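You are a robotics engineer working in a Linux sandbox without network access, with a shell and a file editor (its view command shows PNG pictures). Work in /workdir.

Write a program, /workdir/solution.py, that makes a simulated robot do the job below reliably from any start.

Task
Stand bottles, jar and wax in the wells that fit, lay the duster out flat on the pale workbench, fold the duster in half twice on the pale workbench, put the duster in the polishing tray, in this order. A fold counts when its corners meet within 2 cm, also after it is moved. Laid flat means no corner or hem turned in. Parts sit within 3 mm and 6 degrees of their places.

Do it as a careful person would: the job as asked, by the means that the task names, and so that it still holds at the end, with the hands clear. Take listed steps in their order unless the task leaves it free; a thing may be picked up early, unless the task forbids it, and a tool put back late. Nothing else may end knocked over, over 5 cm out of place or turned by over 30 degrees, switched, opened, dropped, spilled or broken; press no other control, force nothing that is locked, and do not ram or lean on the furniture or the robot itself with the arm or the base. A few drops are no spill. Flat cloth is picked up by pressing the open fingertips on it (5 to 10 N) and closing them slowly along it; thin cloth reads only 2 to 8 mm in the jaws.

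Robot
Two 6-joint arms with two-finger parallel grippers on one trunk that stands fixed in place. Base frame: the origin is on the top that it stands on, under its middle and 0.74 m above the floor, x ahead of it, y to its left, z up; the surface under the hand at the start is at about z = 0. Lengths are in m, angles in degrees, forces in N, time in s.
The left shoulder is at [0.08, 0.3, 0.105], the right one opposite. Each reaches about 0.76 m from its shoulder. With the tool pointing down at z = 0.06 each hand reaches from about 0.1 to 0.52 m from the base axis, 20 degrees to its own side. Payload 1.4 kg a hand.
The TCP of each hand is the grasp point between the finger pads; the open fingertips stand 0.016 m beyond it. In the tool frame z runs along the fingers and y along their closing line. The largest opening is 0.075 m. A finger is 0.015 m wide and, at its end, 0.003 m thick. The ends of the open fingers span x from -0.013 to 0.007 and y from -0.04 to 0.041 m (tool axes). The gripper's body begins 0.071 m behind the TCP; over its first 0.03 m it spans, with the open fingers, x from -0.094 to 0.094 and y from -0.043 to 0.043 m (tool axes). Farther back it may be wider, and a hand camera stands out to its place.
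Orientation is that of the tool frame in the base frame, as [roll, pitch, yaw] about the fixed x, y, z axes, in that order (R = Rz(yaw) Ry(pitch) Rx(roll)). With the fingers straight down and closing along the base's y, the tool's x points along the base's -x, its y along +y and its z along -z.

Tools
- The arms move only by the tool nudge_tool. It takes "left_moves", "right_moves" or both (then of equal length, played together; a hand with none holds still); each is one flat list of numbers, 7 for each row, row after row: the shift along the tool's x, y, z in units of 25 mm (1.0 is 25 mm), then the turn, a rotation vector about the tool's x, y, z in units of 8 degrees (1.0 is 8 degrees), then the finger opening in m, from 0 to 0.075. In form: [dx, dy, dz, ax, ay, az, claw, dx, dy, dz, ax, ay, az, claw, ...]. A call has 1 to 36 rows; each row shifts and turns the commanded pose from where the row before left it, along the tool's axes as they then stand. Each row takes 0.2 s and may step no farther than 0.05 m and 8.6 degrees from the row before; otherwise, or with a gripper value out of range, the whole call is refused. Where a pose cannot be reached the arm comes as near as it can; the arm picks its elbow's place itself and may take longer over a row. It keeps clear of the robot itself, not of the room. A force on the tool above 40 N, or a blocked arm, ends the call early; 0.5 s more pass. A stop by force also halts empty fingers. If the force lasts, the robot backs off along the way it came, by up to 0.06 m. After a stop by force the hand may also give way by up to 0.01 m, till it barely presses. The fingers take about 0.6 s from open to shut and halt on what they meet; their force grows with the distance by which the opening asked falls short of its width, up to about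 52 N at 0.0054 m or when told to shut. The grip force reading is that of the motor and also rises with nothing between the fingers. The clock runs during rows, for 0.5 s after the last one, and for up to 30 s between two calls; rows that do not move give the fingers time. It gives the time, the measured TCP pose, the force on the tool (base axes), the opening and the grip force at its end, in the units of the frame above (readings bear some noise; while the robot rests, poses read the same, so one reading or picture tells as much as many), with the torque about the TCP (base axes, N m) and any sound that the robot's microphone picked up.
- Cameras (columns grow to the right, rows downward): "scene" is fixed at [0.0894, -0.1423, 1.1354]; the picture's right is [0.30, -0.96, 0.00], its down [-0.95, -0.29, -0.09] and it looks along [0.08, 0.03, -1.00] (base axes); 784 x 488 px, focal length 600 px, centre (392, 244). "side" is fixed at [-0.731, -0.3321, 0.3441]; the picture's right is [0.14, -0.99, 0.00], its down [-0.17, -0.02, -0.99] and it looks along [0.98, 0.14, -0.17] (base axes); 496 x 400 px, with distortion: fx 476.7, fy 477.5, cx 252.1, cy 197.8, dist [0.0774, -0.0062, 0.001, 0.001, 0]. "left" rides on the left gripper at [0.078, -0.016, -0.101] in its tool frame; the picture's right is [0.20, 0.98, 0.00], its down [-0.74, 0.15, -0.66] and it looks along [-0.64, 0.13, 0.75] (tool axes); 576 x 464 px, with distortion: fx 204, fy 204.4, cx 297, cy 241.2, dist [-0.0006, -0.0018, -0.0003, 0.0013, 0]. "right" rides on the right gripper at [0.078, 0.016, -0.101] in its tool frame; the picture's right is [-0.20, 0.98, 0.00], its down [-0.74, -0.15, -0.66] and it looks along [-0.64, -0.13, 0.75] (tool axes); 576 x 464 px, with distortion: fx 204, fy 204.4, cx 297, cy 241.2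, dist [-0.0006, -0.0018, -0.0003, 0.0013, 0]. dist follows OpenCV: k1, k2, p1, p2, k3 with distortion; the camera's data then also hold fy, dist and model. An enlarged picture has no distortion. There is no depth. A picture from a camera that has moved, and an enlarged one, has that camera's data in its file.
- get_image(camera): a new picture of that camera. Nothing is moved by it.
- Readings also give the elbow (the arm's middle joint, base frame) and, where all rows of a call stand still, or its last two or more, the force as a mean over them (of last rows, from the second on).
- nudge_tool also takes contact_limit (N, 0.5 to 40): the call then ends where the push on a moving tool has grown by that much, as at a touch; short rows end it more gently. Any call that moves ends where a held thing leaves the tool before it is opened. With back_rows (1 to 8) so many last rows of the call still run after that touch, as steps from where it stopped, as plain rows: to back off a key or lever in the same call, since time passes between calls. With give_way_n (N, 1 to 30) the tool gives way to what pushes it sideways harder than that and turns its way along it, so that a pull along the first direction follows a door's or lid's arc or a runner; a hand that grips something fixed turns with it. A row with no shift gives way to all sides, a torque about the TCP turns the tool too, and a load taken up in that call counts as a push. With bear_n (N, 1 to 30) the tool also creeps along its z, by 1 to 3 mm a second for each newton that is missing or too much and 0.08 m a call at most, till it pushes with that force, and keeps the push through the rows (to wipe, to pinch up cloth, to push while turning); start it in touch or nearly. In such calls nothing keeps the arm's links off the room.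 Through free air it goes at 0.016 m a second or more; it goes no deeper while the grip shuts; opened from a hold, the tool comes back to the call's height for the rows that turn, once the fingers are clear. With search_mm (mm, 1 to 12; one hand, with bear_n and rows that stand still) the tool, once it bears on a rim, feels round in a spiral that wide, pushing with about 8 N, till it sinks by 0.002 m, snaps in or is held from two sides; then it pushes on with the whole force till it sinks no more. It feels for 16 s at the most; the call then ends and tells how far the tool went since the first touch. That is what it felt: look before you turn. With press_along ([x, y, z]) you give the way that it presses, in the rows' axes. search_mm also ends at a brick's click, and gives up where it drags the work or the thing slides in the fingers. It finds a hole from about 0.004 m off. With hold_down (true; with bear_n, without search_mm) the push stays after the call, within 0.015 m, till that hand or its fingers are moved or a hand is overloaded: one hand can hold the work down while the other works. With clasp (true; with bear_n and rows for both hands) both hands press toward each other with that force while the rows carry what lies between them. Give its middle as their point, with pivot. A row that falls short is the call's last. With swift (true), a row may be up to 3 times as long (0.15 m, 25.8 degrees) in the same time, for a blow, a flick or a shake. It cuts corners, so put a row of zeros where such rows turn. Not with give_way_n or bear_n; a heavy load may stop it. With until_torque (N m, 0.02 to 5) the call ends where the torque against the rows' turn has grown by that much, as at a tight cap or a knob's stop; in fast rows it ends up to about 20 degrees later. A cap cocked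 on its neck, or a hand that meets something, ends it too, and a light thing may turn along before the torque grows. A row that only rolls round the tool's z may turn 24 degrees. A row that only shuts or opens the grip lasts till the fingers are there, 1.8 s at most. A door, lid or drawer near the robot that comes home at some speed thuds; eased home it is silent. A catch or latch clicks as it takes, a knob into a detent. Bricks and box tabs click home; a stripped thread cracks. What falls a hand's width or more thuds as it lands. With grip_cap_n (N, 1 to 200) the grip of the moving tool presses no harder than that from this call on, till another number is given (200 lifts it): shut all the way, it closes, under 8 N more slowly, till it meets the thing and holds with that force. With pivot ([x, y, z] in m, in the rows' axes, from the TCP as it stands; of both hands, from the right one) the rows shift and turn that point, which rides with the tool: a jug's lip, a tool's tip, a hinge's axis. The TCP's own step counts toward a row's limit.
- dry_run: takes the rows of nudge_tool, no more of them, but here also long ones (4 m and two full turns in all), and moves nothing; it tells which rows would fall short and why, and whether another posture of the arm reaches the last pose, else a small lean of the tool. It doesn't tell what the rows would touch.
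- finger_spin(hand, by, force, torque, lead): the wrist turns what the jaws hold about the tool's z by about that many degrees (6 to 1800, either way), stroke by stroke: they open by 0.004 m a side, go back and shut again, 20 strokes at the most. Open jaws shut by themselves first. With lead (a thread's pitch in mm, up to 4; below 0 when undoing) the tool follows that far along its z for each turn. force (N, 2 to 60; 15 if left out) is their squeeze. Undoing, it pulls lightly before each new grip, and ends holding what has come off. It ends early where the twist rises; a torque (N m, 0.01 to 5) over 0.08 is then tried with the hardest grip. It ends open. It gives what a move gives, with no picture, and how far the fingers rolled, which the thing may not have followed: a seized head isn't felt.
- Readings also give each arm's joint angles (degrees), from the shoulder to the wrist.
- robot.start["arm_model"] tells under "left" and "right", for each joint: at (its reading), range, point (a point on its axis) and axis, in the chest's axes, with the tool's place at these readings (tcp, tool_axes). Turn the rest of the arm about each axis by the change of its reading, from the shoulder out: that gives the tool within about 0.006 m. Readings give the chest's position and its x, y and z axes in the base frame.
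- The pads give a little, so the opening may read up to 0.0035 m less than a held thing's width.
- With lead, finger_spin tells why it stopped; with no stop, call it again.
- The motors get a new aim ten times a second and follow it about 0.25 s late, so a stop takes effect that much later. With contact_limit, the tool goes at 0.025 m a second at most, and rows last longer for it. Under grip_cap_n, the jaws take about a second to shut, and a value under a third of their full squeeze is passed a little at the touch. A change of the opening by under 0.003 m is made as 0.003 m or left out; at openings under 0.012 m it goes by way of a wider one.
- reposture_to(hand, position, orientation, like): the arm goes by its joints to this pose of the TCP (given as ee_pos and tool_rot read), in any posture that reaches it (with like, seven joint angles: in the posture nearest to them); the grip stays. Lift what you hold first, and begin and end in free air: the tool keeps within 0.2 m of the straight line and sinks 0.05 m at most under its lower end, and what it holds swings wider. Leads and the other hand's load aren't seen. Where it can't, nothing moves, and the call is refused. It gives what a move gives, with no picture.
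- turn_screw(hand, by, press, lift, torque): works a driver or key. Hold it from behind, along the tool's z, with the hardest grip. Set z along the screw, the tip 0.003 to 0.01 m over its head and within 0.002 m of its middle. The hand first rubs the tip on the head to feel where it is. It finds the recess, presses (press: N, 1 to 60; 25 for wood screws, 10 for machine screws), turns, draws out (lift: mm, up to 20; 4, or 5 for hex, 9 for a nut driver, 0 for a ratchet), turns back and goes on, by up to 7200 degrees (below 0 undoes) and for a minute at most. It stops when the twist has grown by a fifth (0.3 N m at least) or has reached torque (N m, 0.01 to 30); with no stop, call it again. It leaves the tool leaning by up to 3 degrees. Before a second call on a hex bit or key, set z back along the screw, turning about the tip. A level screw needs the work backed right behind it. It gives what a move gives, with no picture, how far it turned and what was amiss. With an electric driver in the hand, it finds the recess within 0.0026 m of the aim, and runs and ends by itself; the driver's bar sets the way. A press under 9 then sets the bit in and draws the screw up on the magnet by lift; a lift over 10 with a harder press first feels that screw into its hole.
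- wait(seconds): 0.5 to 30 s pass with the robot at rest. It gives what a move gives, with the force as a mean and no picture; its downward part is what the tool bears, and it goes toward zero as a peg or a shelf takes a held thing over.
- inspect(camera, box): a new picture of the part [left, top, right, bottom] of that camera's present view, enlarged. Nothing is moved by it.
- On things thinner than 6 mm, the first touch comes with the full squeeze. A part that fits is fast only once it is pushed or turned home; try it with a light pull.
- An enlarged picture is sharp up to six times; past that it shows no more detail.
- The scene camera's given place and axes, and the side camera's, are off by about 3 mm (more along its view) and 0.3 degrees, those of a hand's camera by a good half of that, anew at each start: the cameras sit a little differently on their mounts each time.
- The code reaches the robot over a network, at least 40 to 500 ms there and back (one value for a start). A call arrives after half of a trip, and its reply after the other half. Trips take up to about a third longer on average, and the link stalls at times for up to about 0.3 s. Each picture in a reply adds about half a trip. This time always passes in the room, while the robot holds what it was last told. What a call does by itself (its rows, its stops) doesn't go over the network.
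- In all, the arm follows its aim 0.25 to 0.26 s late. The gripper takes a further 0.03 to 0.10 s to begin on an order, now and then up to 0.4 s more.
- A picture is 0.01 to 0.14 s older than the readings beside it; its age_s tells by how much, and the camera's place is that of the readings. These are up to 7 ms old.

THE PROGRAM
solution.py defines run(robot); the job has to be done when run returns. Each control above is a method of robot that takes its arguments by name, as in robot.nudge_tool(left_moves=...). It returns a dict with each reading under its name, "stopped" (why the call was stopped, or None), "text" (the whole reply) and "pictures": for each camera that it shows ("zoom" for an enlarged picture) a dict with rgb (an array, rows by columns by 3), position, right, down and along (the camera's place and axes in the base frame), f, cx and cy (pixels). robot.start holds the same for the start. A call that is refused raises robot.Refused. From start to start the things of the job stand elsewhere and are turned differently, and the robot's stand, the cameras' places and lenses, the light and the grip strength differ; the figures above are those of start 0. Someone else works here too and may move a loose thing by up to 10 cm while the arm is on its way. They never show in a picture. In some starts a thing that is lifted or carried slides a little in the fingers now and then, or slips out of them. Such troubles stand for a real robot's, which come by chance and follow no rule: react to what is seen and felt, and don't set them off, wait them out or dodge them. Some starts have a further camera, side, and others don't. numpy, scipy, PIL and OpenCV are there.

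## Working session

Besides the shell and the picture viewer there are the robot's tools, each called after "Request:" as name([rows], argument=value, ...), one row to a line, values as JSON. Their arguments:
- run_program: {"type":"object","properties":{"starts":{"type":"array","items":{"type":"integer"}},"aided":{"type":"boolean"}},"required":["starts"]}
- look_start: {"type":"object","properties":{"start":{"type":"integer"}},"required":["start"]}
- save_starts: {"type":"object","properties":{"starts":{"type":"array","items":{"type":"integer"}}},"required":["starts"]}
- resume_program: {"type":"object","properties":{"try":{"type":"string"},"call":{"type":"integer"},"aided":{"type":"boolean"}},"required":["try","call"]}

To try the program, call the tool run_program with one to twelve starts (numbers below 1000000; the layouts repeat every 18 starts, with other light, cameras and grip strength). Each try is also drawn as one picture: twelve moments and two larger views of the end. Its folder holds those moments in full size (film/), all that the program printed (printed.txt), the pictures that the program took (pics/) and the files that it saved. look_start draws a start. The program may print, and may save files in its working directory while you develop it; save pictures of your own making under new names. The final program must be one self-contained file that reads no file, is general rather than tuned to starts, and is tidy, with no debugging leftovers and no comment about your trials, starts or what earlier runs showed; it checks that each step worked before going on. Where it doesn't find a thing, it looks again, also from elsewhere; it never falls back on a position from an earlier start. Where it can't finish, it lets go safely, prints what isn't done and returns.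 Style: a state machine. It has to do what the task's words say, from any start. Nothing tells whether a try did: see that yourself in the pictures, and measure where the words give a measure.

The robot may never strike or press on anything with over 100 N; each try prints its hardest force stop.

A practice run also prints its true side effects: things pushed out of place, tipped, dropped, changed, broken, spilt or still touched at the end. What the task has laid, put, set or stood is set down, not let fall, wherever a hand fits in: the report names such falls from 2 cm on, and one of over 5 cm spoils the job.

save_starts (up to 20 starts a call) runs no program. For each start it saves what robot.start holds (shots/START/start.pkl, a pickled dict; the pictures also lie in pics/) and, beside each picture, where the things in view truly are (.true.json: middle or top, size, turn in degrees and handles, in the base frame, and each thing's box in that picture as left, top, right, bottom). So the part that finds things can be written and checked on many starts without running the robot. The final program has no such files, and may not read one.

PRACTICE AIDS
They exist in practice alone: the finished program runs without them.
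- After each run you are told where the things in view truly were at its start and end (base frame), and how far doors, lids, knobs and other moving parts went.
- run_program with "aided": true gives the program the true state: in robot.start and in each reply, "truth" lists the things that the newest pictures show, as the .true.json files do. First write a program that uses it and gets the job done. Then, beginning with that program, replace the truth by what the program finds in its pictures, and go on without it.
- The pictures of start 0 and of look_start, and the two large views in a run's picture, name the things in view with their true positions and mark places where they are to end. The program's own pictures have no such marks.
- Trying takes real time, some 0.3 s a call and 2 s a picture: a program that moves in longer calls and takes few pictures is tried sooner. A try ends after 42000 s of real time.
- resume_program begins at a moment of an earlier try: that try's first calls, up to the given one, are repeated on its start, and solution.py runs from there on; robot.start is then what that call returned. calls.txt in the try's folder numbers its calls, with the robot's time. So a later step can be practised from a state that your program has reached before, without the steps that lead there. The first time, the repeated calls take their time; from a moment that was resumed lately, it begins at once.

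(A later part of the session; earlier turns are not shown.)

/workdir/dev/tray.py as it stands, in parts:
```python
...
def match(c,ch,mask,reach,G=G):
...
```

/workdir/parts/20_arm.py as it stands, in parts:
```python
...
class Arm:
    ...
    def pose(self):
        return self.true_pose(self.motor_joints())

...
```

```bash
cd /workdir; cat > dev/lg.py <<'E'
import sys,re
def short(l):
    for a,b in [(r'; the commanded pose.*',''),(r'stopped in row (\d+) \((\w)\w+ hand\): ',r'r\1\2 '),('the force on the tool changed by as much as was asked','touch'),('the held thing left the tool','left-tool'),('it sank and bears again, or is held from two sides','sank'),(r'the \w+ tool went since the first touch','went'),(r' \(the readings are from after the stop\)',''),(r' wall \d+ cpu \d+',''),('spread_duster','spread'),('stand_containers','stand'),('XX Setback','XX'),("'",''),(r'  +',' ')]: l=re.sub(a,b,l)
    return l.rstrip()
run=sys.argv[1]; lo,hi=map(int,sys.argv[3].split('-')) if len(sys.argv)>3 else (0,9999); pat=sys.argv[4] if len(sys.argv)>4 else ''
for s in sys.argv[2].split(','):
    print('---',s); last=None
    for l in open(f'/workdir/runs/{run}_start{s}/log.txt'):
        m=re.match(r'\d+',l)
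        if m and lo<=int(m[0])<=hi and re.search(pat,l):
            t=short(l)[:230]; k=t.split(' ',1)[-1]
            if k!=last: print(t)
            last=k
E
python3 dev/lg.py 084 4 0-95 | head -20; python3 dev/lg.py 084 0 0-170; grep -h -i "out of reach" runs/084_start*/log.txt | grep '!' | cut -c1-250 | sed 's/^[0-9]* *! //' | head -12
```

```text
--- 4
0 == survey t=0
4 wells [[-154,79], [-45,197], [116,130], [-12,212]] [378,33] 189
4 == calibrate t=6
61 == stand t=79
63 wells [[-154,80], [-45,197], [116,130], [-12,212]] [378,33] 188
63 errand shellac bottle right 24 [49. 44.] 2
68 top [0,0] 0.89
77 insert True [0,0,-2] 0.0371
79 == stand t=108
81 wells [[-1,0], [-45,197], [116,130], [-12,212]] [379,33] 189
81 errand pumice jar left 24 [-36. -37.] 2
84 top [-4,1] 0.81
92 ! r4l touch
93 insert True [1,1,4] 0.0476
95 == stand t=132
95 XX(the left arm cannot stand aside) < stand_aside < clear_view < tray_from_above < find_tray < find_containers < stand
95 == stand t=132
95 XX(the left arm cannot stand aside) < stand_aside < clear_view < tray_from_above < find_tray < find_containers < stand
95 == stand t=132
--- 0
0 == survey t=0
4 wells [[111,132], [202,1], [102,-141], [209,-34]] [227,-54] 86
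4 == calibrate t=6
62 == stand t=96
64 wells [[111,132], [201,1], [102,-141], [209,-34]] [227,-54] 86
64 errand shellac bottle left 24 [ -92. -107.] 2
67 top [-1,3] 0.81
74 ! r4l touch
76 ! went: [-0.0002, 0.0012, -0.007]
76 insert True [-6,-10,2] 0.037
78 == stand t=142
80 wells [[-1,-1], [201,3], [104,-140], [210,-32]] [225,-57] 87
80 errand pumice jar right 0 [138. 72.] 2
87 top [1,-2] 0.89
97 insert True [0,1,1] 0.0479
99 == stand t=177
101 wells [[-1,-1], [0,-1], [104,-140], [210,-32]] [225,-57] 87
101 errand wax stick left 12 [-69. -86.] 3
107 top [0,1] 0.64
116 ! r4l touch
118 ! went: [-0.0023, -0.0016, 0.0002]
118 insert True [-6,-4,0] 0.0311
120 == stand t=230
122 wells [[-1,-1], [0,-1], [0,-1], [210,-32]] [225,-57] 87
122 errand oil bottle right 12 [66. 85.] 2
128 top [-1,-2] 0.69
137 ! r3r touch
139 ! went: [0.0015, 0.0039, -0.0139] | r5r sank
139 insert True [2,4,2] 0.0241
141 == stand t=275
143 wells [[-1,0], [0,-1], [0,-1], [0,-1]] [225,-57] 87
143 == park_tray t=278
158 ! r3l left-tool
168 ! r3l touch
right hand out of reach, approached as far as the arm can: row 27 (row 27: the arm can't take that pose from this posture; short by 0.016 m and 1.0 degrees)
left hand out of reach, approached as far as the arm can: row 4 (row 4: the arm can't take that pose from this posture; short by 0.017 m and 1.0 degrees)
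right hand out of reach, approached as far as the arm can: row 17 (row 17: the arm can't take that pose from this posture; short by 0.017 m and 2.0 degrees)
left hand out of reach, approached as far as the arm can: row 22 (row 22: the arm can't take that pose from this posture; short by 0.008 m and 2.0 degrees)
right hand out of reach, approached as far as the arm can: row 22 (row 22: joint 4 at its end (1 is at the shoulder); short by 0.008 m and 0.0 degrees)
right hand out of reach, approached as far as the arm can: row 31 (row 31: joint 4 at its end (1 is at the shoulder); short by 0.009 m and 1.0 degrees)
right hand out of reach, approached as far as the arm can: row 1 (row 1: joint 4 at its end (1 is at the shoulder); short by 0.007 m and 2.0 degrees)
right hand out of reach, approached as far as the arm can: row 1 (row 1: the arm can't take that pose from this posture; short by 0.012 m and 2.0 degrees)
left hand out of reach, approached as far as the arm can: row 1 (row 1: the arm would meet the other arm; short by 0.029 m and 3.0 degrees)
left hand out of reach, approached as far as the arm can: row 1 (row 1: the arm would meet the other arm; short by 0.044 m and 4.0 degrees)
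left hand out of reach, approached as far as the arm can: row 1 (row 1: the arm would meet the other arm; short by 0.041 m and 4.0 degrees)
left hand out of reach, approached as far as the arm can: row 1 (row 1: the arm would meet the other arm; short by 0.043 m and 4.0 degrees)
```

View /workdir/runs/084_start4/film.png

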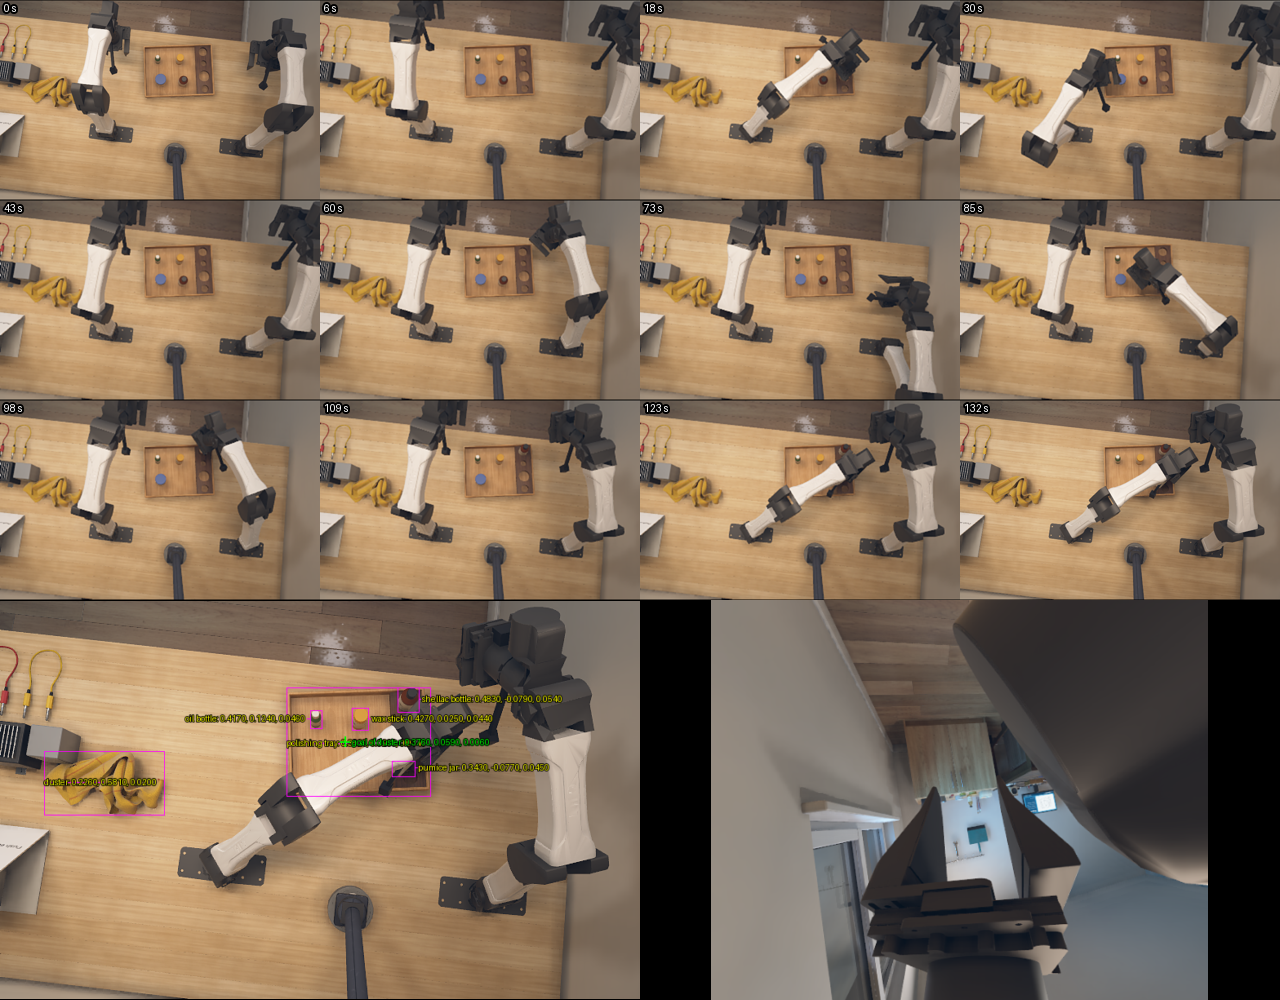

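```bash
cd /workdir && wc -l parts/*.py dev/*.py | tail -60 && cat parts/10_base.py parts/20_arm.py
```

```text
   161 parts/10_base.py
   267 parts/20_arm.py
   308 parts/30_tray.py
   224 parts/40_room.py
   107 parts/50_slide.py
   152 parts/55_wells.py
   179 parts/60_cloth.py
   157 parts/70_hands.py
   162 parts/80_spread.py
    98 parts/90_job.py
    16 dev/arm1.py
    48 dev/arm2.py
    27 dev/ba.py
     4 dev/build.py
    20 dev/cal1.py
    17 dev/cam.py
  1815 dev/core.py
    88 dev/ex.py
    49 dev/exp.py
    98 dev/f2.py
    34 dev/h.py
    57 dev/kin.py
    13 dev/lg.py
    83 dev/lib.py
    12 dev/mont.py
     9 dev/mv.py
    31 dev/off.py
    52 dev/smoke.py
   109 dev/sp.py
    12 dev/t1.py
    18 dev/t10.py
    14 dev/t11.py
    20 dev/t12.py
     8 dev/t2.py
    11 dev/t3.py
     6 dev/t4.py
    25 dev/t5.py
    10 dev/t6.py
     9 dev/t7.py
    16 dev/t8.py
    11 dev/t9.py
   104 dev/tray.py
    79 dev/w.py
  4740 total
"""Stand four containers in their wells, spread and fold a duster, and put it in the tray."""
import functools
import itertools

import cv2
import numpy as np
from scipy import ndimage
from scipy.optimize import least_squares

# ------------------------------------------------------------------ geometry

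UP = np.array([0.0, 0.0, 1.0])


class Setback(Exception):
    """A step did not work out; the state machine decides what follows."""


def vec(*parts):
    return np.hstack(parts).astype(float)


def unit(v):
    v = np.asarray(v, float)
    return v / (np.linalg.norm(v) + 1e-12)


def dist(a, b):
    return float(np.linalg.norm(np.asarray(a, float) - b))


def wrap(angle, period=360.0):
    return (angle + period / 2) % period - period / 2


def heading(v):
    return float(np.degrees(np.arctan2(v[1], v[0])))


def toward(angle):
    return np.array([np.cos(np.radians(angle)), np.sin(np.radians(angle))])


def rot_x(angle):
    c, s = np.cos(np.radians(angle)), np.sin(np.radians(angle))
    return np.array([[1, 0, 0], [0, c, -s], [0, s, c]])


def rot_y(angle):
    c, s = np.cos(np.radians(angle)), np.sin(np.radians(angle))
    return np.array([[c, 0, s], [0, 1, 0], [-s, 0, c]])


def rot_z(angle):
    c, s = np.cos(np.radians(angle)), np.sin(np.radians(angle))
    return np.array([[c, -s, 0], [s, c, 0], [0, 0, 1]])


def rot(vector):
    """Rotation matrix of a rotation vector in degrees."""
    return cv2.Rodrigues(np.radians(np.asarray(vector, float)))[0]


def rotvec(R):
    """Rotation vector of a rotation matrix, in degrees."""
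    axis = np.array([R[2, 1] - R[1, 2], R[0, 2] - R[2, 0], R[1, 0] - R[0, 1]]) / 2
    sine = np.linalg.norm(axis)
    return axis * np.degrees(np.arctan2(sine, (np.trace(R) - 1) / 2)) / max(sine, 1e-12)


def upright(yaw):
    """Tool pointing straight down, its camera looking along the heading yaw."""
    return rot_z(yaw) @ np.diag([-1.0, 1.0, -1.0])


def leaning(yaw, lean, lean_heading):
    """As upright, with the fingertips swung out by lean toward lean_heading."""
    return rot_z(lean_heading) @ rot_y(-lean) @ upright(yaw - lean_heading)


def attitude(yaw, lean):
    """Tool axes for a yaw and a lean about the closing line, which keeps the two fingertips level."""
    return leaning(yaw, lean, yaw)


def patch(low, high, count=7):
    """Points spread over a rectangle of the bench."""
    return np.array([vec(x, y, 0) for x in np.linspace(low[0], high[0], count) for y in np.linspace(low[1], high[1], count)])


# ------------------------------------------------------------------- cameras

def project(cam, points):
    d = np.asarray(points, float) - cam["position"]
    z = np.maximum(d @ cam["along"], 1e-4)
    x, y = d @ cam["right"] / z, d @ cam["down"] / z
    if cam.get("dist") is not None:
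        k1, k2, p1, p2, k3 = cam["dist"]
        xs, ys = np.clip(x, -2, 2), np.clip(y, -2, 2)
        r2 = xs * xs + ys * ys
        gain = 1 + r2 * (k1 + r2 * (k2 + r2 * k3))
        x, y = (x * gain + 2 * p1 * xs * ys + p2 * (r2 + 2 * xs * xs),
                y * gain + p1 * (r2 + 2 * ys * ys) + 2 * p2 * xs * ys)
    return np.stack([cam["f"] * x + cam["cx"], cam.get("fy", cam["f"]) * y + cam["cy"]], -1)


def in_picture(cam, pixels, border=0):
    rows, cols = cam["rgb"].shape[:2]
    return ((pixels > border) & (pixels < [cols - border, rows - border])).all(-1)


def sample(image, pixels):
    """Image values at pixel places given in an array of any shape."""
    shape = pixels.shape[:-1]
    flat = (pixels.reshape(-1, 2) - 0.5).astype(np.float32)
    count = len(flat)
    flat = np.vstack([flat, np.zeros((1000 - count % 1000, 2), np.float32)]).reshape(-1, 1000, 2)
    values = cv2.remap(image, flat[..., 0], flat[..., 1], cv2.INTER_LINEAR, borderMode=cv2.BORDER_REPLICATE)
    return values.reshape(-1, *image.shape[2:])[:count].reshape(*shape, *image.shape[2:])


def carried(cam, R, shift):
    """The camera after the rigid motion x -> R x + shift."""
    return dict(cam, position=R @ cam["position"] + shift,
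                right=R @ cam["right"], down=R @ cam["down"], along=R @ cam["along"])


def nudged(cam, change, pivot):
    """The camera shifted (mm) and turned (degrees) about a pivot."""
    R = rot(change[3:])
    return carried(cam, R, pivot - R @ pivot + change[:3] / 1000)


class Grid:
    """A top-down raster of part of the bench; rows run along x, columns along y."""

    def __init__(self, low, high, cell):
        self.low, self.cell = np.array(low, float), cell
        self.shape = tuple(np.ceil((np.array(high) - low) / cell).astype(int))

    def places(self):
        return self.place(np.moveaxis(np.indices(self.shape), 0, -1))

    def place(self, index):
        return self.low + np.asarray(index) * self.cell

    def index(self, place):
        return (np.asarray(place)[..., :2] - self.low) / self.cell

    def read(self, raster, place):
        i = np.clip(np.rint(self.index(place)).astype(int), 0, np.array(self.shape) - 1)
        return raster[i[..., 0], i[..., 1]]

    def picture(self, cam, z=0.0):
        """The camera's picture laid on the plane z, and which cells it covers."""
        points = np.dstack([self.places(), np.full(self.shape, z)])
        pixels = project(cam, points)
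        shrink = self.cell * cam["f"] / max(cam["position"][2], 0.1)
        rgb = cv2.GaussianBlur(cam["rgb"], (0, 0), 0.4 * shrink) if shrink > 1.5 else cam["rgb"]
        return sample(rgb, pixels), in_picture(cam, pixels, 1)


# ---------------------------------------------------------------------- arms

UPPER_ARM, FOREARM, FOREARM_BEND, WRIST = 0.264, 0.2523, 13.76, 0.0738
WRIST_TO_TCP = np.array([0.044, 0.0, 0.1667])
FINGERTIP = np.array([-0.003, 0.0, 0.016])
JOINT_LOW = np.array([-140.0, -80.0, 26.0, -83.0, -80.0, -113.0])
JOINT_HIGH = np.array([140.0, 112.0, 168.0, 83.0, 80.0, 113.0])
OPEN = 0.075
# Spread of the errors that an arm is calibrated for: joint zeros (degrees), base shift (mm),
# base tilt (degrees), elbow sag (degrees per metre of lever), camera mount (mm, degrees).
ERROR_SPREAD = vec([0.4, 0.5, 1.0, 3, 2.5, 3], [10, 8, 3], [0.25, 0.25], [2.0], [1.7] * 3, [0.2] * 3)


def chain(axis, q):
    """TCP, tool axes and the places of shoulder, elbow, wrist and hand for joint angles q."""
    turn = rot_z(q[0])
    shoulder = axis + 0.02 * turn[:, 0]
    elbow = shoulder + UPPER_ARM * turn @ rot_y(q[1])[:, 2]
    wrist = elbow + FOREARM * turn @ rot_y(q[1] + q[2] - FOREARM_BEND)[:, 2]
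    pitch = turn @ rot_y(q[1] + q[2] + q[3])
    hand = wrist + WRIST * pitch[:, 2]
    R = pitch @ rot_x(q[4]) @ rot_z(q[5])
    return hand + R @ WRIST_TO_TCP, R, (shoulder, elbow, wrist, hand)


def solve_chain(axis, p, R):
    """Joint angles for a pose; where it is too far, the elbow's angle lies beyond its limit."""
    hand = p - R @ WRIST_TO_TCP - axis
    yaw = heading(hand)
    local = rot_z(-yaw) @ R
    swing = np.degrees(np.arcsin(np.clip(-local[1, 2], -1, 1)))
    pitch = wrap(heading([local[2, 2], local[0, 2]]) - 120) + 120
    roll = heading((rot_x(-swing) @ rot_y(-pitch) @ local)[:, 0])
    out, up = vec(np.hypot(hand[0], hand[1]) - 0.02, hand[2]) - WRIST * toward(pitch)[::-1]
    cosine = (out ** 2 + up ** 2 - UPPER_ARM ** 2 - FOREARM ** 2) / (2 * UPPER_ARM * FOREARM)
    bend = np.degrees(np.arccos(np.clip(cosine, -1, 1))) - 200 * max(cosine - 1, 0)
    shoulder = heading([up, out]) - heading(vec(UPPER_ARM, 0) + FOREARM * toward(bend))
    return vec(yaw, shoulder, bend + FOREARM_BEND, pitch - shoulder - bend - FOREARM_BEND, swing, roll)


def slack(q):
    """Degrees that the nearest joint has left to its limit."""
    return float(min((q - JOINT_LOW).min(), (JOINT_HIGH - q).min()))


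class Arm:
    """One arm, commanded in true poses; its calibration turns them into motor poses."""

    def __init__(self, rig, name):
        self.rig, self.name = rig, name
        self.side = 1 if name == "left" else -1
        self.axis = np.array([0.06, 0.3 * self.side, 0.105])
        self.errors = np.zeros(len(ERROR_SPREAD))
        self.sightings = []
        self.calibrated = self.holding = False
        self.attitude = 0.0, 0.0
        self.width = min(self.reading("width"), OPEN)
        self.aim = p, R = self.motor_pose()
        self.camera = carried(rig.reply["pictures"][name], R.T, -R.T @ p)
        self.rest = None, None

    def reading(self, what):
        return self.rig.reply[f"{self.name}_{what}"]

    def motor_pose(self):
        roll, pitch, yaw = self.reading("tool_rot")
        return vec(self.reading("ee_pos")), rot_z(yaw) @ rot_y(pitch) @ rot_x(roll)

    def motor_joints(self, pose=None):
        return solve_chain(self.axis, *(pose or self.motor_pose()))

    def bearing(self, place):
        return heading(np.asarray(place)[:2] - self.axis[:2])

    def radius(self, place):
        return dist(np.asarray(place)[:2], self.axis[:2])

    @staticmethod
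    def joint_errors(q, errors):
        lever = FOREARM * np.sin(np.radians(q[1] + q[2] - FOREARM_BEND)) + 0.1 * np.sin(np.radians(q[1:4].sum()))
        return errors[:6] + vec(0, 0, errors[11] * (lever - 0.25), 0, 0, 0)

    def true_pose(self, q, errors=None):
        errors = self.errors if errors is None else errors
        p, R, _ = chain(self.axis, q + self.joint_errors(q, errors))
        tilt = rot(vec(errors[9:11], 0))
        return self.axis + tilt @ (p - self.axis) + errors[6:9] / 1000, tilt @ R

    def joints_for(self, p, R):
        untilt = rot(vec(-self.errors[9:11], 0))
        q = solve_chain(self.axis, self.axis + untilt @ (p - self.errors[6:9] / 1000 - self.axis), untilt @ R)
        return q - self.joint_errors(q, self.errors)

    def pose(self):
        return self.true_pose(self.motor_joints())

    def aimed(self):
        return self.true_pose(self.motor_joints(self.aim))

    def tip(self):
        p, R = self.pose()
        return p + R @ FINGERTIP

    def raised(self, height):
        """The aimed pose with the fingertips higher, pitched outward if the arm needs that."""
        p, R = self.aimed()
        tip, across = p + R @ FINGERTIP + height * UP, vec(toward(self.bearing(p) - 90), 0)
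        poses = [(tip - axes @ FINGERTIP, axes) for axes in (rot(across * pitch) @ R for pitch in range(0, 31, 2))]
        return max(poses, key=lambda pose: min(slack(self.joints_for(*pose)), 2))

    def true_camera(self, cam, q, errors=None):
        """A picture of this hand's camera with the camera put where it truly was."""
        errors = self.errors if errors is None else errors
        p0, R0, _ = chain(self.axis, q)
        p, R = self.true_pose(q, errors)
        turn = R @ rot(errors[15:18]) @ R0.T
        offset = R0.T @ (cam["position"] - p0) + errors[12:15] / 1000
        return carried(cam, turn, p + R @ offset - turn @ cam["position"])

    def learn(self, cam, q, seen, covariance):
        """Add a measured place of the hand camera and fit the arm's errors to all so far."""
        bare = [{k: c[k] for k in ("position", "right", "down", "along")} for c in (cam, seen)]
        weight = np.linalg.inv(np.linalg.cholesky(covariance + np.diag([0.6] * 3 + [0.04] * 3)))
        self.sightings.append((bare[0], q, bare[1], weight))
        self.errors = least_squares(self.misfit, self.errors, loss="soft_l1", f_scale=2.0,
                                    x_scale=ERROR_SPREAD).x

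    def misfit(self, errors):
        parts = [errors / ERROR_SPREAD]
        for cam, q, seen, weight in self.sightings:
            model = self.true_camera(cam, q, errors)
            turn = sum(np.outer(model[k], seen[k]) for k in ("right", "down", "along"))
            parts.append(weight @ vec(1000 * (model["position"] - seen["position"]), rotvec(turn)))
        return np.concatenate(parts)

    def spheres(self, q, width):
        """Centres and radii of balls that enclose the arm; the fingers' ten come first."""
        p, R = self.true_pose(q)
        shoulder, elbow, wrist, hand = chain(self.axis, q)[2]
        crank = elbow + 0.06 * rot_z(q[0]) @ rot_y(q[1] + q[2] - 90)[:, 2]
        finger = [(-0.003, 0.002, 0.008, 0.008), (-0.012, 0.005, -0.012, 0.014), (-0.008, 0.01, -0.036, 0.015),
                  (-0.04, 0.01, -0.035, 0.016), (-0.078, 0.01, -0.05, 0.016)]
        balls = [(x, s * (width / 2 + y), z, r) for x, y, z, r in finger for s in (-1, 1)]
        balls += [(x, y, -0.08, 0.026) for x in (-0.02, -0.07) for y in (-0.02, 0.02)]
        balls += [(0.085, -0.016 * self.side, -0.105, 0.02), (0.035, 0, -0.115, 0.015), (-0.044, 0, -0.12, 0.035)]
        balls = np.array(balls)
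        motor = hand - 0.066 * rot_z(q[0]) @ rot_y(q[1:4].sum())[:, 0]
        links = [motor, hand, wrist, elbow, crank]
        links += [a + (b - a) * t for a, b in ((shoulder, elbow), (crank, wrist)) for t in (0.25, 0.5, 0.75)]
        return (np.vstack([p + balls[:, :3] @ R.T, links]),
                vec(balls[:, 3], 0.043, 0.045, 0.05, 0.055, 0.045, [0.04] * 6))

    def resting_spheres(self):
        if self.rest[0] is not self.aim:
            self.rest = self.aim, self.spheres(self.motor_joints(self.aim), OPEN)
        return self.rest[1]

    def sweep(self, q0, q1):
        """Joint angles, one set for each row, along a straight line in joint space."""
        poses = [chain(self.axis, q0 + (q1 - q0) * k / 8)[:2] for k in range(9)]
        longest = max(max(dist(a[0], b[0]) / 0.044, np.linalg.norm(rotvec(a[1].T @ b[1])) / 8)
                      for a, b in zip(poses, poses[1:]))
        count = int(max(1, np.ceil(8 * longest)))
        return [q0 + (q1 - q0) * k / count for k in range(1, count + 1)]

    def rows(self, path, widths):
        rows, (p0, R0) = [], self.aim
        for q, self.width in zip(path, widths):
            p1, R1, _ = chain(self.axis, q)
            rows += vec(R0.T @ (p1 - p0) / 0.025, rotvec(R0.T @ R1) / 8, self.width).tolist()
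            p0, R0 = p1, R1
        return rows

    def play(self, path, width=None, **options):
        return self.rig.play([self], [path], width, **options)

    def follow(self, poses, **options):
        return self.rig.follow([self], [[pose] for pose in poses], **options)

    def shift(self, by, **options):
        return self.rig.shift([self], by, **options)

    def hold(self, width=None, rows=1, **options):
        return self.rig.hold([self], width, rows, **options)

    def settle(self, p, R):
        self.rig.settle([self], [(p, R)])


def lines(arms, stations, step, turn):
    """For each arm the joint angles, row by row, along straight lines through its poses."""
    paths, last = [[] for _ in arms], [arm.aimed() for arm in arms]
    for poses in stations:
        moves = [(p1 - p0, rotvec(R0.T @ R1)) for (p0, R0), (p1, R1) in zip(last, poses)]
        count = int(np.ceil(max(max(np.linalg.norm(d) / step, np.linalg.norm(w) / turn, 1) for d, w in moves)))
        for arm, path, (p, R), (d, w) in zip(arms, paths, last, moves):
            path += [arm.joints_for(p + d * k / count, R @ rot(w * k / count)) for k in range(1, count + 1)]
        last = poses
    return paths


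class Rig:
    """The robot's calls, with the last readings kept."""

    def __init__(self, robot):
        self.robot, self.reply = robot, robot.start
        self.scene = robot.start["pictures"]["scene"]
        self.arms = [Arm(self, "left"), Arm(self, "right")]

    def other(self, arm):
        return self.arms[arm is self.arms[0]]

    def play(self, arms, paths, width=None, **options):
        """Run joint paths of equal length together; gives why they were stopped, or None."""
        if min(slack(q) for path in paths for q in path) < -2:
            raise Setback("a pose on the way is out of reach")
        widths = [np.broadcast_to(arm.width if width is None else width, len(paths[0])) for arm in arms]
        for first in range(0, len(paths[0]), 36):
            parts = [path[first:first + 36] for path in paths]
            moves = {f"{arm.name}_moves": arm.rows(part, w[first:]) for arm, part, w in zip(arms, parts, widths)}
            self.reply = self.robot.nudge_tool(**moves, **options)
            stopped = self.reply["stopped"] or ("out of reach" if "out of reach" in self.reply["text"] else None)
            free = not stopped and not {"bear_n", "give_way_n"} & set(options)
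            for arm, part in zip(arms, parts):
                arm.aim = chain(arm.axis, part[-1])[:2] if free else arm.motor_pose()
            if stopped:
                return stopped
        return None

    def follow(self, arms, stations, step=0.04, turn=7.5, **options):
        return self.play(arms, lines(arms, stations, step, turn), **options)

    def shift(self, arms, by, **options):
        return self.follow(arms, [[(p + by, R) for p, R in (arm.aimed() for arm in arms)]], **options)

    def rise(self, arms, height, **options):
        return self.follow(arms, [[arm.raised(height) for arm in arms]], step=0.015, **options)

    def hold(self, arms, width=None, rows=1, **options):
        """Stand still, with a new opening if one is given."""
        return self.play(arms, [[arm.motor_joints(arm.aim)] * rows for arm in arms], width, **options)

    def settle(self, arms, poses):
        """Take out what the soft joints leave between the tools and their poses."""
        for _ in range(3):
            if all(dist(p, now) < 0.001 and np.linalg.norm(rotvec(axes.T @ R)) < 0.7
                   for (p, R), (now, axes) in zip(poses, (arm.pose() for arm in arms))):
                break
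            for arm in arms:
                arm.aim = arm.motor_pose()
            self.follow(arms, [poses])

    def wait(self, seconds):
        self.reply = self.robot.wait(seconds=seconds)

    def picture(self, camera):
        return self.robot.get_image(camera=camera)["pictures"][camera]

    def close_up(self, camera, view, points, pad=4):
        """An enlarged picture of the part of a view that holds the points."""
        size = np.array(view["rgb"].shape[1::-1])
        pixels = project(view, points)
        low = np.clip(pixels.min(0) - pad, 0, size - 24)
        high = np.clip(pixels.max(0) + pad, low + 24, size)
        return self.robot.inspect(camera=camera, box=[int(v) for v in (*low, *high)])["pictures"]["zoom"]
```

```bash
cd /workdir && cat parts/40_room.py parts/50_slide.py
```

```text
# ------------------------------------------------------------------- the room

RAISED = [(-35, 75, 60), (-10, 70, 70), (-25, 105, 70), (-10, 35, 65), (20, 45, 70), (-30, 50, 60)]
BACK_LIMIT, FRONT_LIMIT, SIDE_LIMIT, CLUTTER_TOP = -0.17, 0.72, 0.43, 0.28


def yellower_than_wood(rgb, seen):
    """How much yellower each cell is than the bench: cloth is more so, grey things are less."""
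    yellow, wood = tints(rgb, 0.7)[2], 0.3
    for window in (0.2, 0.1):
        wood = np.median(np.append(yellow[seen & (abs(yellow - wood) < window)], wood))
    return yellow - wood


def prism_gap(level_gap, z, top):
    return np.hypot(level_gap, np.maximum(z - top, 0))


def ball_gap(ours, theirs):
    return float((np.linalg.norm(ours[0][:, None] - theirs[0], axis=2) - ours[1][:, None] - theirs[1]).min())


class Room:
    """What the arms must keep clear of, and the ways round it."""

    def __init__(self, rig, tray):
        self.rig, self.tray = rig, tray
        self.grid = Grid([-0.25, -1.0], [0.8, 1.0], 0.005)
        self.bare = np.zeros(self.grid.shape, bool)
        self.clutter_gap = np.ones(self.grid.shape)
        self.front, self.open_side = FRONT_LIMIT, 0

    def survey(self, cam):
        """Note what a picture shows of the bench: its bare parts, its front edge and the clutter at its sides."""
        rgb, seen = self.grid.picture(cam)
        x, y = np.moveaxis(self.grid.places(), -1, 0)
        seen &= np.hypot(x - cam["position"][0], y - cam["position"][1]) < 2.2 * cam["position"][2]
        self.bare |= ndimage.binary_opening(seen & (yellower_than_wood(rgb, seen) > -0.085), iterations=2)
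        self.front = float(np.percentile((x * self.bare).max(0)[abs(y[0]) < SIDE_LIMIT], 70)) - 0.01
        clutter = ~self.bare & (abs(y) > SIDE_LIMIT + 0.07) & (x < self.front - 0.03)
        self.clutter_gap = ndimage.distance_transform_edt(~ndimage.binary_opening(clutter)) * self.grid.cell

    def clearance(self, arm, q, width=OPEN, touching=False, spare=None, others=True):
        """Least gap between an arm and its surroundings; touching fingers may be at bench or tray."""
        centres, radii = arm.spheres(q, width)
        x, y, z = centres.T
        low = np.minimum(z, prism_gap(self.tray.gap(centres), z, RIM_TOP))
        low[:4] += touching
        gaps = [low, x - BACK_LIMIT, FRONT_LIMIT - x, np.hypot(x, y) - 0.045,
                prism_gap(self.grid.read(self.clutter_gap, centres), z, CLUTTER_TOP)]
        gaps += [SIDE_LIMIT - side * y for side in (1, -1) if side != self.open_side]
        gaps += [prism_gap(np.maximum(np.hypot(x - t.foot[0], y - t.foot[1]) - t.radius, 0), z, t.foot[2] + t.height)
                 for t in self.tray.containers if t.foot is not None and t is not spare]
        for other in self.rig.arms:
            mount = prism_gap(np.maximum(np.hypot(x - other.axis[0], y - other.axis[1]) - 0.05, 0), z, 0.14)
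            plate = np.linalg.norm(np.maximum(abs(centres[:, :2] - other.axis[:2]) - [0.04, 0.1], 0), axis=1)
            gaps += [np.minimum(mount, prism_gap(plate, z, 0.02)) + (np.arange(len(z)) > 19)]
            if others and other is not arm:
                theirs, sizes = other.resting_spheres()
                gaps.append((np.linalg.norm(centres[:, None] - theirs, axis=2) - sizes).min(1) - 0.02)
        return float((np.min(gaps, 0) - radii).min())

    def route(self, arm, goal, margin):
        """A joint path to the goal that keeps its distance, by way of raised postures if need be."""
        start = arm.motor_joints(arm.aim)
        margin = min(margin, *(self.clearance(arm, q, arm.width) - 0.004 for q in (start, goal)))
        leaving, arriving = ([vec(q[0], *posture, 0, q[5]) for posture in RAISED] for q in (start, goal))
        ahead = [vec(bearing, *posture, 0, 0) for bearing in (-20 * arm.side, 0) for posture in RAISED]
        ways = [[]] + [[q] for q in leaving + arriving + ahead] + [[a, b] for a in leaving for b in arriving]
        ways += [[a, b, c] for a, c in zip(leaving, arriving) for b in ahead]
        legs = {}

        def leg(a, b):
            key = a.tobytes() + b.tobytes()
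            if key not in legs:
                path = arm.sweep(a, b)
                legs[key] = path if all(self.clearance(arm, q, arm.width) >= margin for q in path) else None
            return legs[key]

        for stops in sorted(([start, *way, goal] for way in ways), key=lambda s: abs(np.diff(s, axis=0))[:, :5].sum()):
            if all(leg(a, b) for a, b in zip(stops, stops[1:])):
                return [q for a, b in zip(stops, stops[1:]) for q in leg(a, b)]
        return None

    def travel(self, arm, goal, width=None):
        self.make_way(arm, [goal])
        path = self.route(arm, goal, 0.02 if arm.calibrated else 0.04)
        if path is None:
            raise Setback(f"no free way for the {arm.name} arm")
        if arm.play(path, width):
            raise Setback(f"the {arm.name} arm met something on its way")

    def make_way(self, arm, path):
        """Send the other arm off if it stands near a path of this one."""
        other = self.rig.other(arm)
        taken = [np.concatenate(part) for part in zip(*(arm.spheres(q, OPEN) for q in path))]
        if ball_gap(taken, other.resting_spheres()) < 0.05 and not other.holding:
            self.stand_aside(other, lambda q: max(0.08 - ball_gap(taken, other.spheres(q, OPEN)), 0))

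    def hidden(self, arm, q, points):
        """Which points the arm hides from the scene camera."""
        centres, radii = arm.spheres(q, arm.width)
        eye = self.rig.scene["position"]
        rays = (points - eye) / np.linalg.norm(points - eye, axis=1, keepdims=True)
        return (np.linalg.norm(np.cross(rays[:, None], centres - eye), axis=2) < radii + 0.02).any(1)

    def clear_view(self, points):
        for arm in sorted((a for a in self.rig.arms if not a.holding), key=lambda a: a.tip()[2]):
            if self.hidden(arm, arm.motor_joints(arm.aim), points).any() or arm.tip()[2] < 0.15:
                self.stand_aside(arm, lambda q: self.hidden(arm, q, points).mean())

    def stand_aside(self, arm, cost):
        """Raise an arm to the posture of least cost that it can get to."""
        now = arm.motor_joints(arm.aim)
        spots = [vec(arm.side * bearing, *posture, 0, 0) for bearing in range(-50, 111, 10) for posture in RAISED]
        spots = [q for q in spots if self.clearance(arm, q) > 0.03 and arm.side * arm.true_pose(q)[0][1] > 0.12]
        for q in sorted(spots, key=lambda q: cost(q) + abs(q - now).sum() / 20000)[:15]:
            path = self.route(arm, q, 0.02 if arm.calibrated else 0.04)
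            if abs(q - now).max() < 1 or (path and not arm.play(path)):
                return
        raise Setback(f"the {arm.name} arm cannot stand aside")

    def arm_mask(self, cam):
        """Where the arms show in a picture of the scene camera."""
        mask = np.zeros(cam["rgb"].shape[:2], np.uint8)
        for arm in self.rig.arms:
            centres, radii = arm.resting_spheres()
            sizes = cam["f"] * (radii + 0.012) / ((centres - cam["position"]) @ cam["along"])
            for pixel, size in zip(project(cam, centres), sizes):
                cv2.circle(mask, tuple(int(v) for v in pixel), int(size), 1, -1)
        return mask


# ---------------------------------------------------------------- calibration

def hand_camera_at(arm, q):
    """The hand camera as it would stand at joint angles q."""
    p, R = arm.true_pose(q)
    return carried(arm.camera, R, p)


def hand_picture(rig, arm):
    arm.hold()
    return arm.true_camera(rig.picture(arm.name), arm.motor_joints())


def in_hand_view(cam, points):
    """Which points show in a hand picture beside and above the fingers."""
    pixels = project(cam, points)
    size = np.array(cam["rgb"].shape[1::-1])
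    u, v = (pixels / size).T
    return in_picture(cam, pixels, 10) & ((v < 0.46) | ((abs(u - 0.5) > 0.27) & (v < 0.62)))


def look_at(room, arm, points):
    """A picture of the points by a hand camera, from where it sees most of them and steeply."""
    random, views = np.random.default_rng(0), []
    for q in random.uniform([-110, -40, 30, 0, -70, -100], [110, 50, 120, 78, 70, 100], (3000, 6)):
        cam = hand_camera_at(arm, q)
        steepness = unit(cam["position"] - points.mean(0))[2]
        views.append((in_hand_view(cam, points).mean() + 0.5 * steepness, q))
    for _, q in sorted(views, key=lambda view: -view[0]):
        if arm.true_pose(q)[0][2] > 0.15 and room.clearance(arm, q, others=False) > 0.04:
            room.make_way(arm, [q])
            if room.route(arm, q, 0.02):
                room.travel(arm, q, OPEN)
                cam = hand_picture(room.rig, arm)
                room.survey(cam)
                return cam
    raise Setback(f"the {arm.name} hand has nowhere to look from")


def tray_views(room, arm, count):
    """Postures, as unlike each other as can be, from which the hand camera sees the tray well."""
    tray, random = room.tray, np.random.default_rng(0)
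    wells = np.array([tray.well(thing) for thing in tray.containers])
    views = []
    for _ in range(6000):
        p = vec(random.uniform(0.1, 0.55), arm.side * random.uniform(-0.12, 0.38), random.uniform(0.11, 0.22))
        bearing = arm.bearing(p)
        R = leaning(bearing + random.uniform(-110, 110), random.uniform(0, 40), bearing + random.uniform(-50, 50))
        q = arm.joints_for(p, R)
        if slack(q) < 4:
            continue
        cam = hand_camera_at(arm, q)
        if (in_hand_view(cam, wells).sum() >= 3 and in_hand_view(cam, tray.outline()).sum() >= 2
                and dist(cam["position"], vec(tray.middle, 0)) < 0.42 and room.clearance(arm, q, others=False) > 0.045):
            views.append((dist(cam["position"], wells.mean(0)), q))
    views = [q for _, q in sorted(views, key=lambda v: v[0])[:max(len(views) // 2, 3 * count)]]
    chosen = views[:1]
    while len(chosen) < min(count, len(views)):
        chosen.append(max(views, key=lambda q: min(dist(q, other) for other in chosen)))
    order = chosen[:1]
    while len(order) < len(chosen):
        order.append(min((q for q in chosen if not any(q is o for o in order)), key=lambda q: dist(q, order[-1])))
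    return order


def sight_tray(room, arm):
    """Locate the hand camera by the tray, and learn from that."""
    cam, q = room.rig.picture(arm.name), arm.motor_joints()
    unsure = len(arm.sightings) < 3
    spread = vec([12] * 3, [3] * 3) if unsure else vec([5] * 3, [1.2] * 3)
    seen, covariance, agreement = room.tray.locate_camera(arm.true_camera(cam, q), arm.pose()[0] + 0.1 * UP,
                                                          spread, unsure)
    if agreement > 0.5:
        arm.learn(cam, q, seen, covariance)
        room.survey(seen)


def calibrate(room, arm):
    """Show the tray to the hand camera from several postures and fit the arm's errors."""
    arm.sightings, arm.errors = [], 0 * arm.errors
    for q in tray_views(room, arm, 9):
        room.make_way(arm, [q])
        if room.route(arm, q, 0.04):
            room.travel(arm, q, OPEN)
            arm.hold()
            sight_tray(room, arm)
    misfit = abs(arm.misfit(arm.errors))[len(arm.errors):]
    if len(arm.sightings) < 5 or np.median(misfit) > 1.5:
        raise Setback(f"the {arm.name} arm could not be calibrated")
    arm.calibrated = True

# ----------------------------------------------------------- sliding the tray

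RIM_SPOTS = ([(vec(side * 0.1166, y), 90) for side in (-1, 1) for y in (-0.13, -0.09, -0.04, 0.0, 0.04)]
             + [(vec(x, -0.1566), 0) for x in (-0.08, 0.0, 0.08)])


def tray_from_above(room):
    """Measure the tray's place with the scene camera; gives the enlarged picture, or None."""
    rig, tray = room.rig, room.tray
    for again in (False, True):
        if again:
            believed = vec(tray.middle, tray.yaw)
            if tray.find(rig.picture("scene")) < 0.45:
                tray.put(believed)
                break
        points = tray.to_base(patch((-0.13, -0.17), (0.13, 0.17)))
        room.clear_view(points)
        view = rig.close_up("scene", rig.scene, np.vstack([tray.outline(0.02), tray.outline(0, 0.1)]))
        blocked, believed = room.arm_mask(view), vec(tray.middle, tray.yaw)
        pixels = project(view, points)
        shown = in_picture(view, pixels) & (sample(blocked, pixels) == 0)
        if shown.mean() > 0.55 and tray.fit(view, blocked, 20) > 0.5:
            return view
        tray.put(believed)
    return None


def find_tray(room):
    """Measure the tray's place, from above or else with a hand camera; gives the picture."""
    view, tray = tray_from_above(room), room.tray
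    if view is not None:
        return view
    for arm in sorted((a for a in room.rig.arms if a.calibrated), key=lambda a: -a.radius(tray.middle)):
        for q in tray_views(room, arm, 3):
            room.travel(arm, q, OPEN)
            view, believed = hand_picture(room.rig, arm), vec(tray.middle, tray.yaw)
            if tray.fit(view, finger_mask(view["rgb"]), 20) > 0.45:
                return view
            tray.put(believed)
    raise Setback("the tray is not to be seen")


def tray_course(tray, stops):
    """Places (x, y, yaw) of the tray, a small step apart, on its way through the stops."""
    course = [vec(tray.middle, tray.yaw)]
    for stop in stops:
        start = course[-1]
        move = vec(stop[:2] - start[:2], wrap(stop[2] - start[2]))
        count = int(max(1, np.linalg.norm(move[:2]) / 0.012, abs(move[2]) / 3))
        course += [start + move * k / count for k in range(1, count + 1)]
    return course


def rim_pose(place, spot, yaw, lean):
    R = rot_z(place[2]) @ leaning(yaw, lean, yaw)
    return vec(place[:2], 0) + rot_z(place[2]) @ vec(spot, 0.012) - R @ FINGERTIP, R


def best_rim_grip(room, course):
    """The arm and the poses with which one grip on the rim takes the tray farthest along its course."""
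    tray, best = room.tray, (0, None, [])
    for arm, (spot, along), flip, lean in itertools.product(room.rig.arms, RIM_SPOTS, (0, 180), (0, -15, 15, -30, 30)):
        poses, least = [], 90
        for place in course:
            pose = rim_pose(place, spot, along + flip, lean)
            q = arm.joints_for(*pose)
            if min(slack(q), slack(arm.joints_for(pose[0] + 0.045 * UP, pose[1]))) < 3:
                break
            tray.put(place)
            if room.clearance(arm, q, 0.024, touching=True, others=False) < 0.006:
                break
            poses.append(pose)
            least = min(least, slack(q))
        score = len(poses) + (min(least, 20) - abs(lean) / 3) / 40
        if len(poses) > 1 and score > best[0]:
            best = score, arm, poses
    tray.put(course[0])
    return best[1:]


def slide_tray(room, goal):
    """Slide the tray by its rim to a place (x, y, yaw), turning it where there is room to."""
    rig, tray = room.rig, room.tray
    for _ in range(8):
        turn = abs(wrap(goal[2] - tray.yaw))
        if dist(tray.middle, goal[:2]) < 0.012 and turn < 3:
            return
        room_to_turn = vec(0.29, np.clip(tray.middle[1], -0.08, 0.08))
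        course = tray_course(tray, [vec(room_to_turn, tray.yaw), vec(room_to_turn, goal[2]), goal] if turn > 10 else [goal])
        arm, poses = best_rim_grip(room, course)
        if arm is None:
            raise Setback("no grip on the tray's rim is within reach")
        p, R = poses[0]
        room.make_way(arm, [arm.joints_for(*pose) for pose in poses[::4]])
        room.travel(arm, arm.joints_for(p + 0.045 * UP, R), 0.024)
        arm.settle(p + 0.03 * UP, R)
        if not arm.follow([(p, R)], step=0.01, contact_limit=15):
            arm.hold(0.0)
            if 0.003 < arm.reading("width") < 0.01:
                if not arm.follow(poses[1:], step=0.015):
                    arm.settle(*poses[-1])
                tray.put(course[np.argmin([dist(pose[0], arm.pose()[0]) for pose in poses])])
        arm.hold(0.024)
        arm.shift(0.04 * UP)
        find_tray(room)
    raise Setback("the tray did not get to its place")
```

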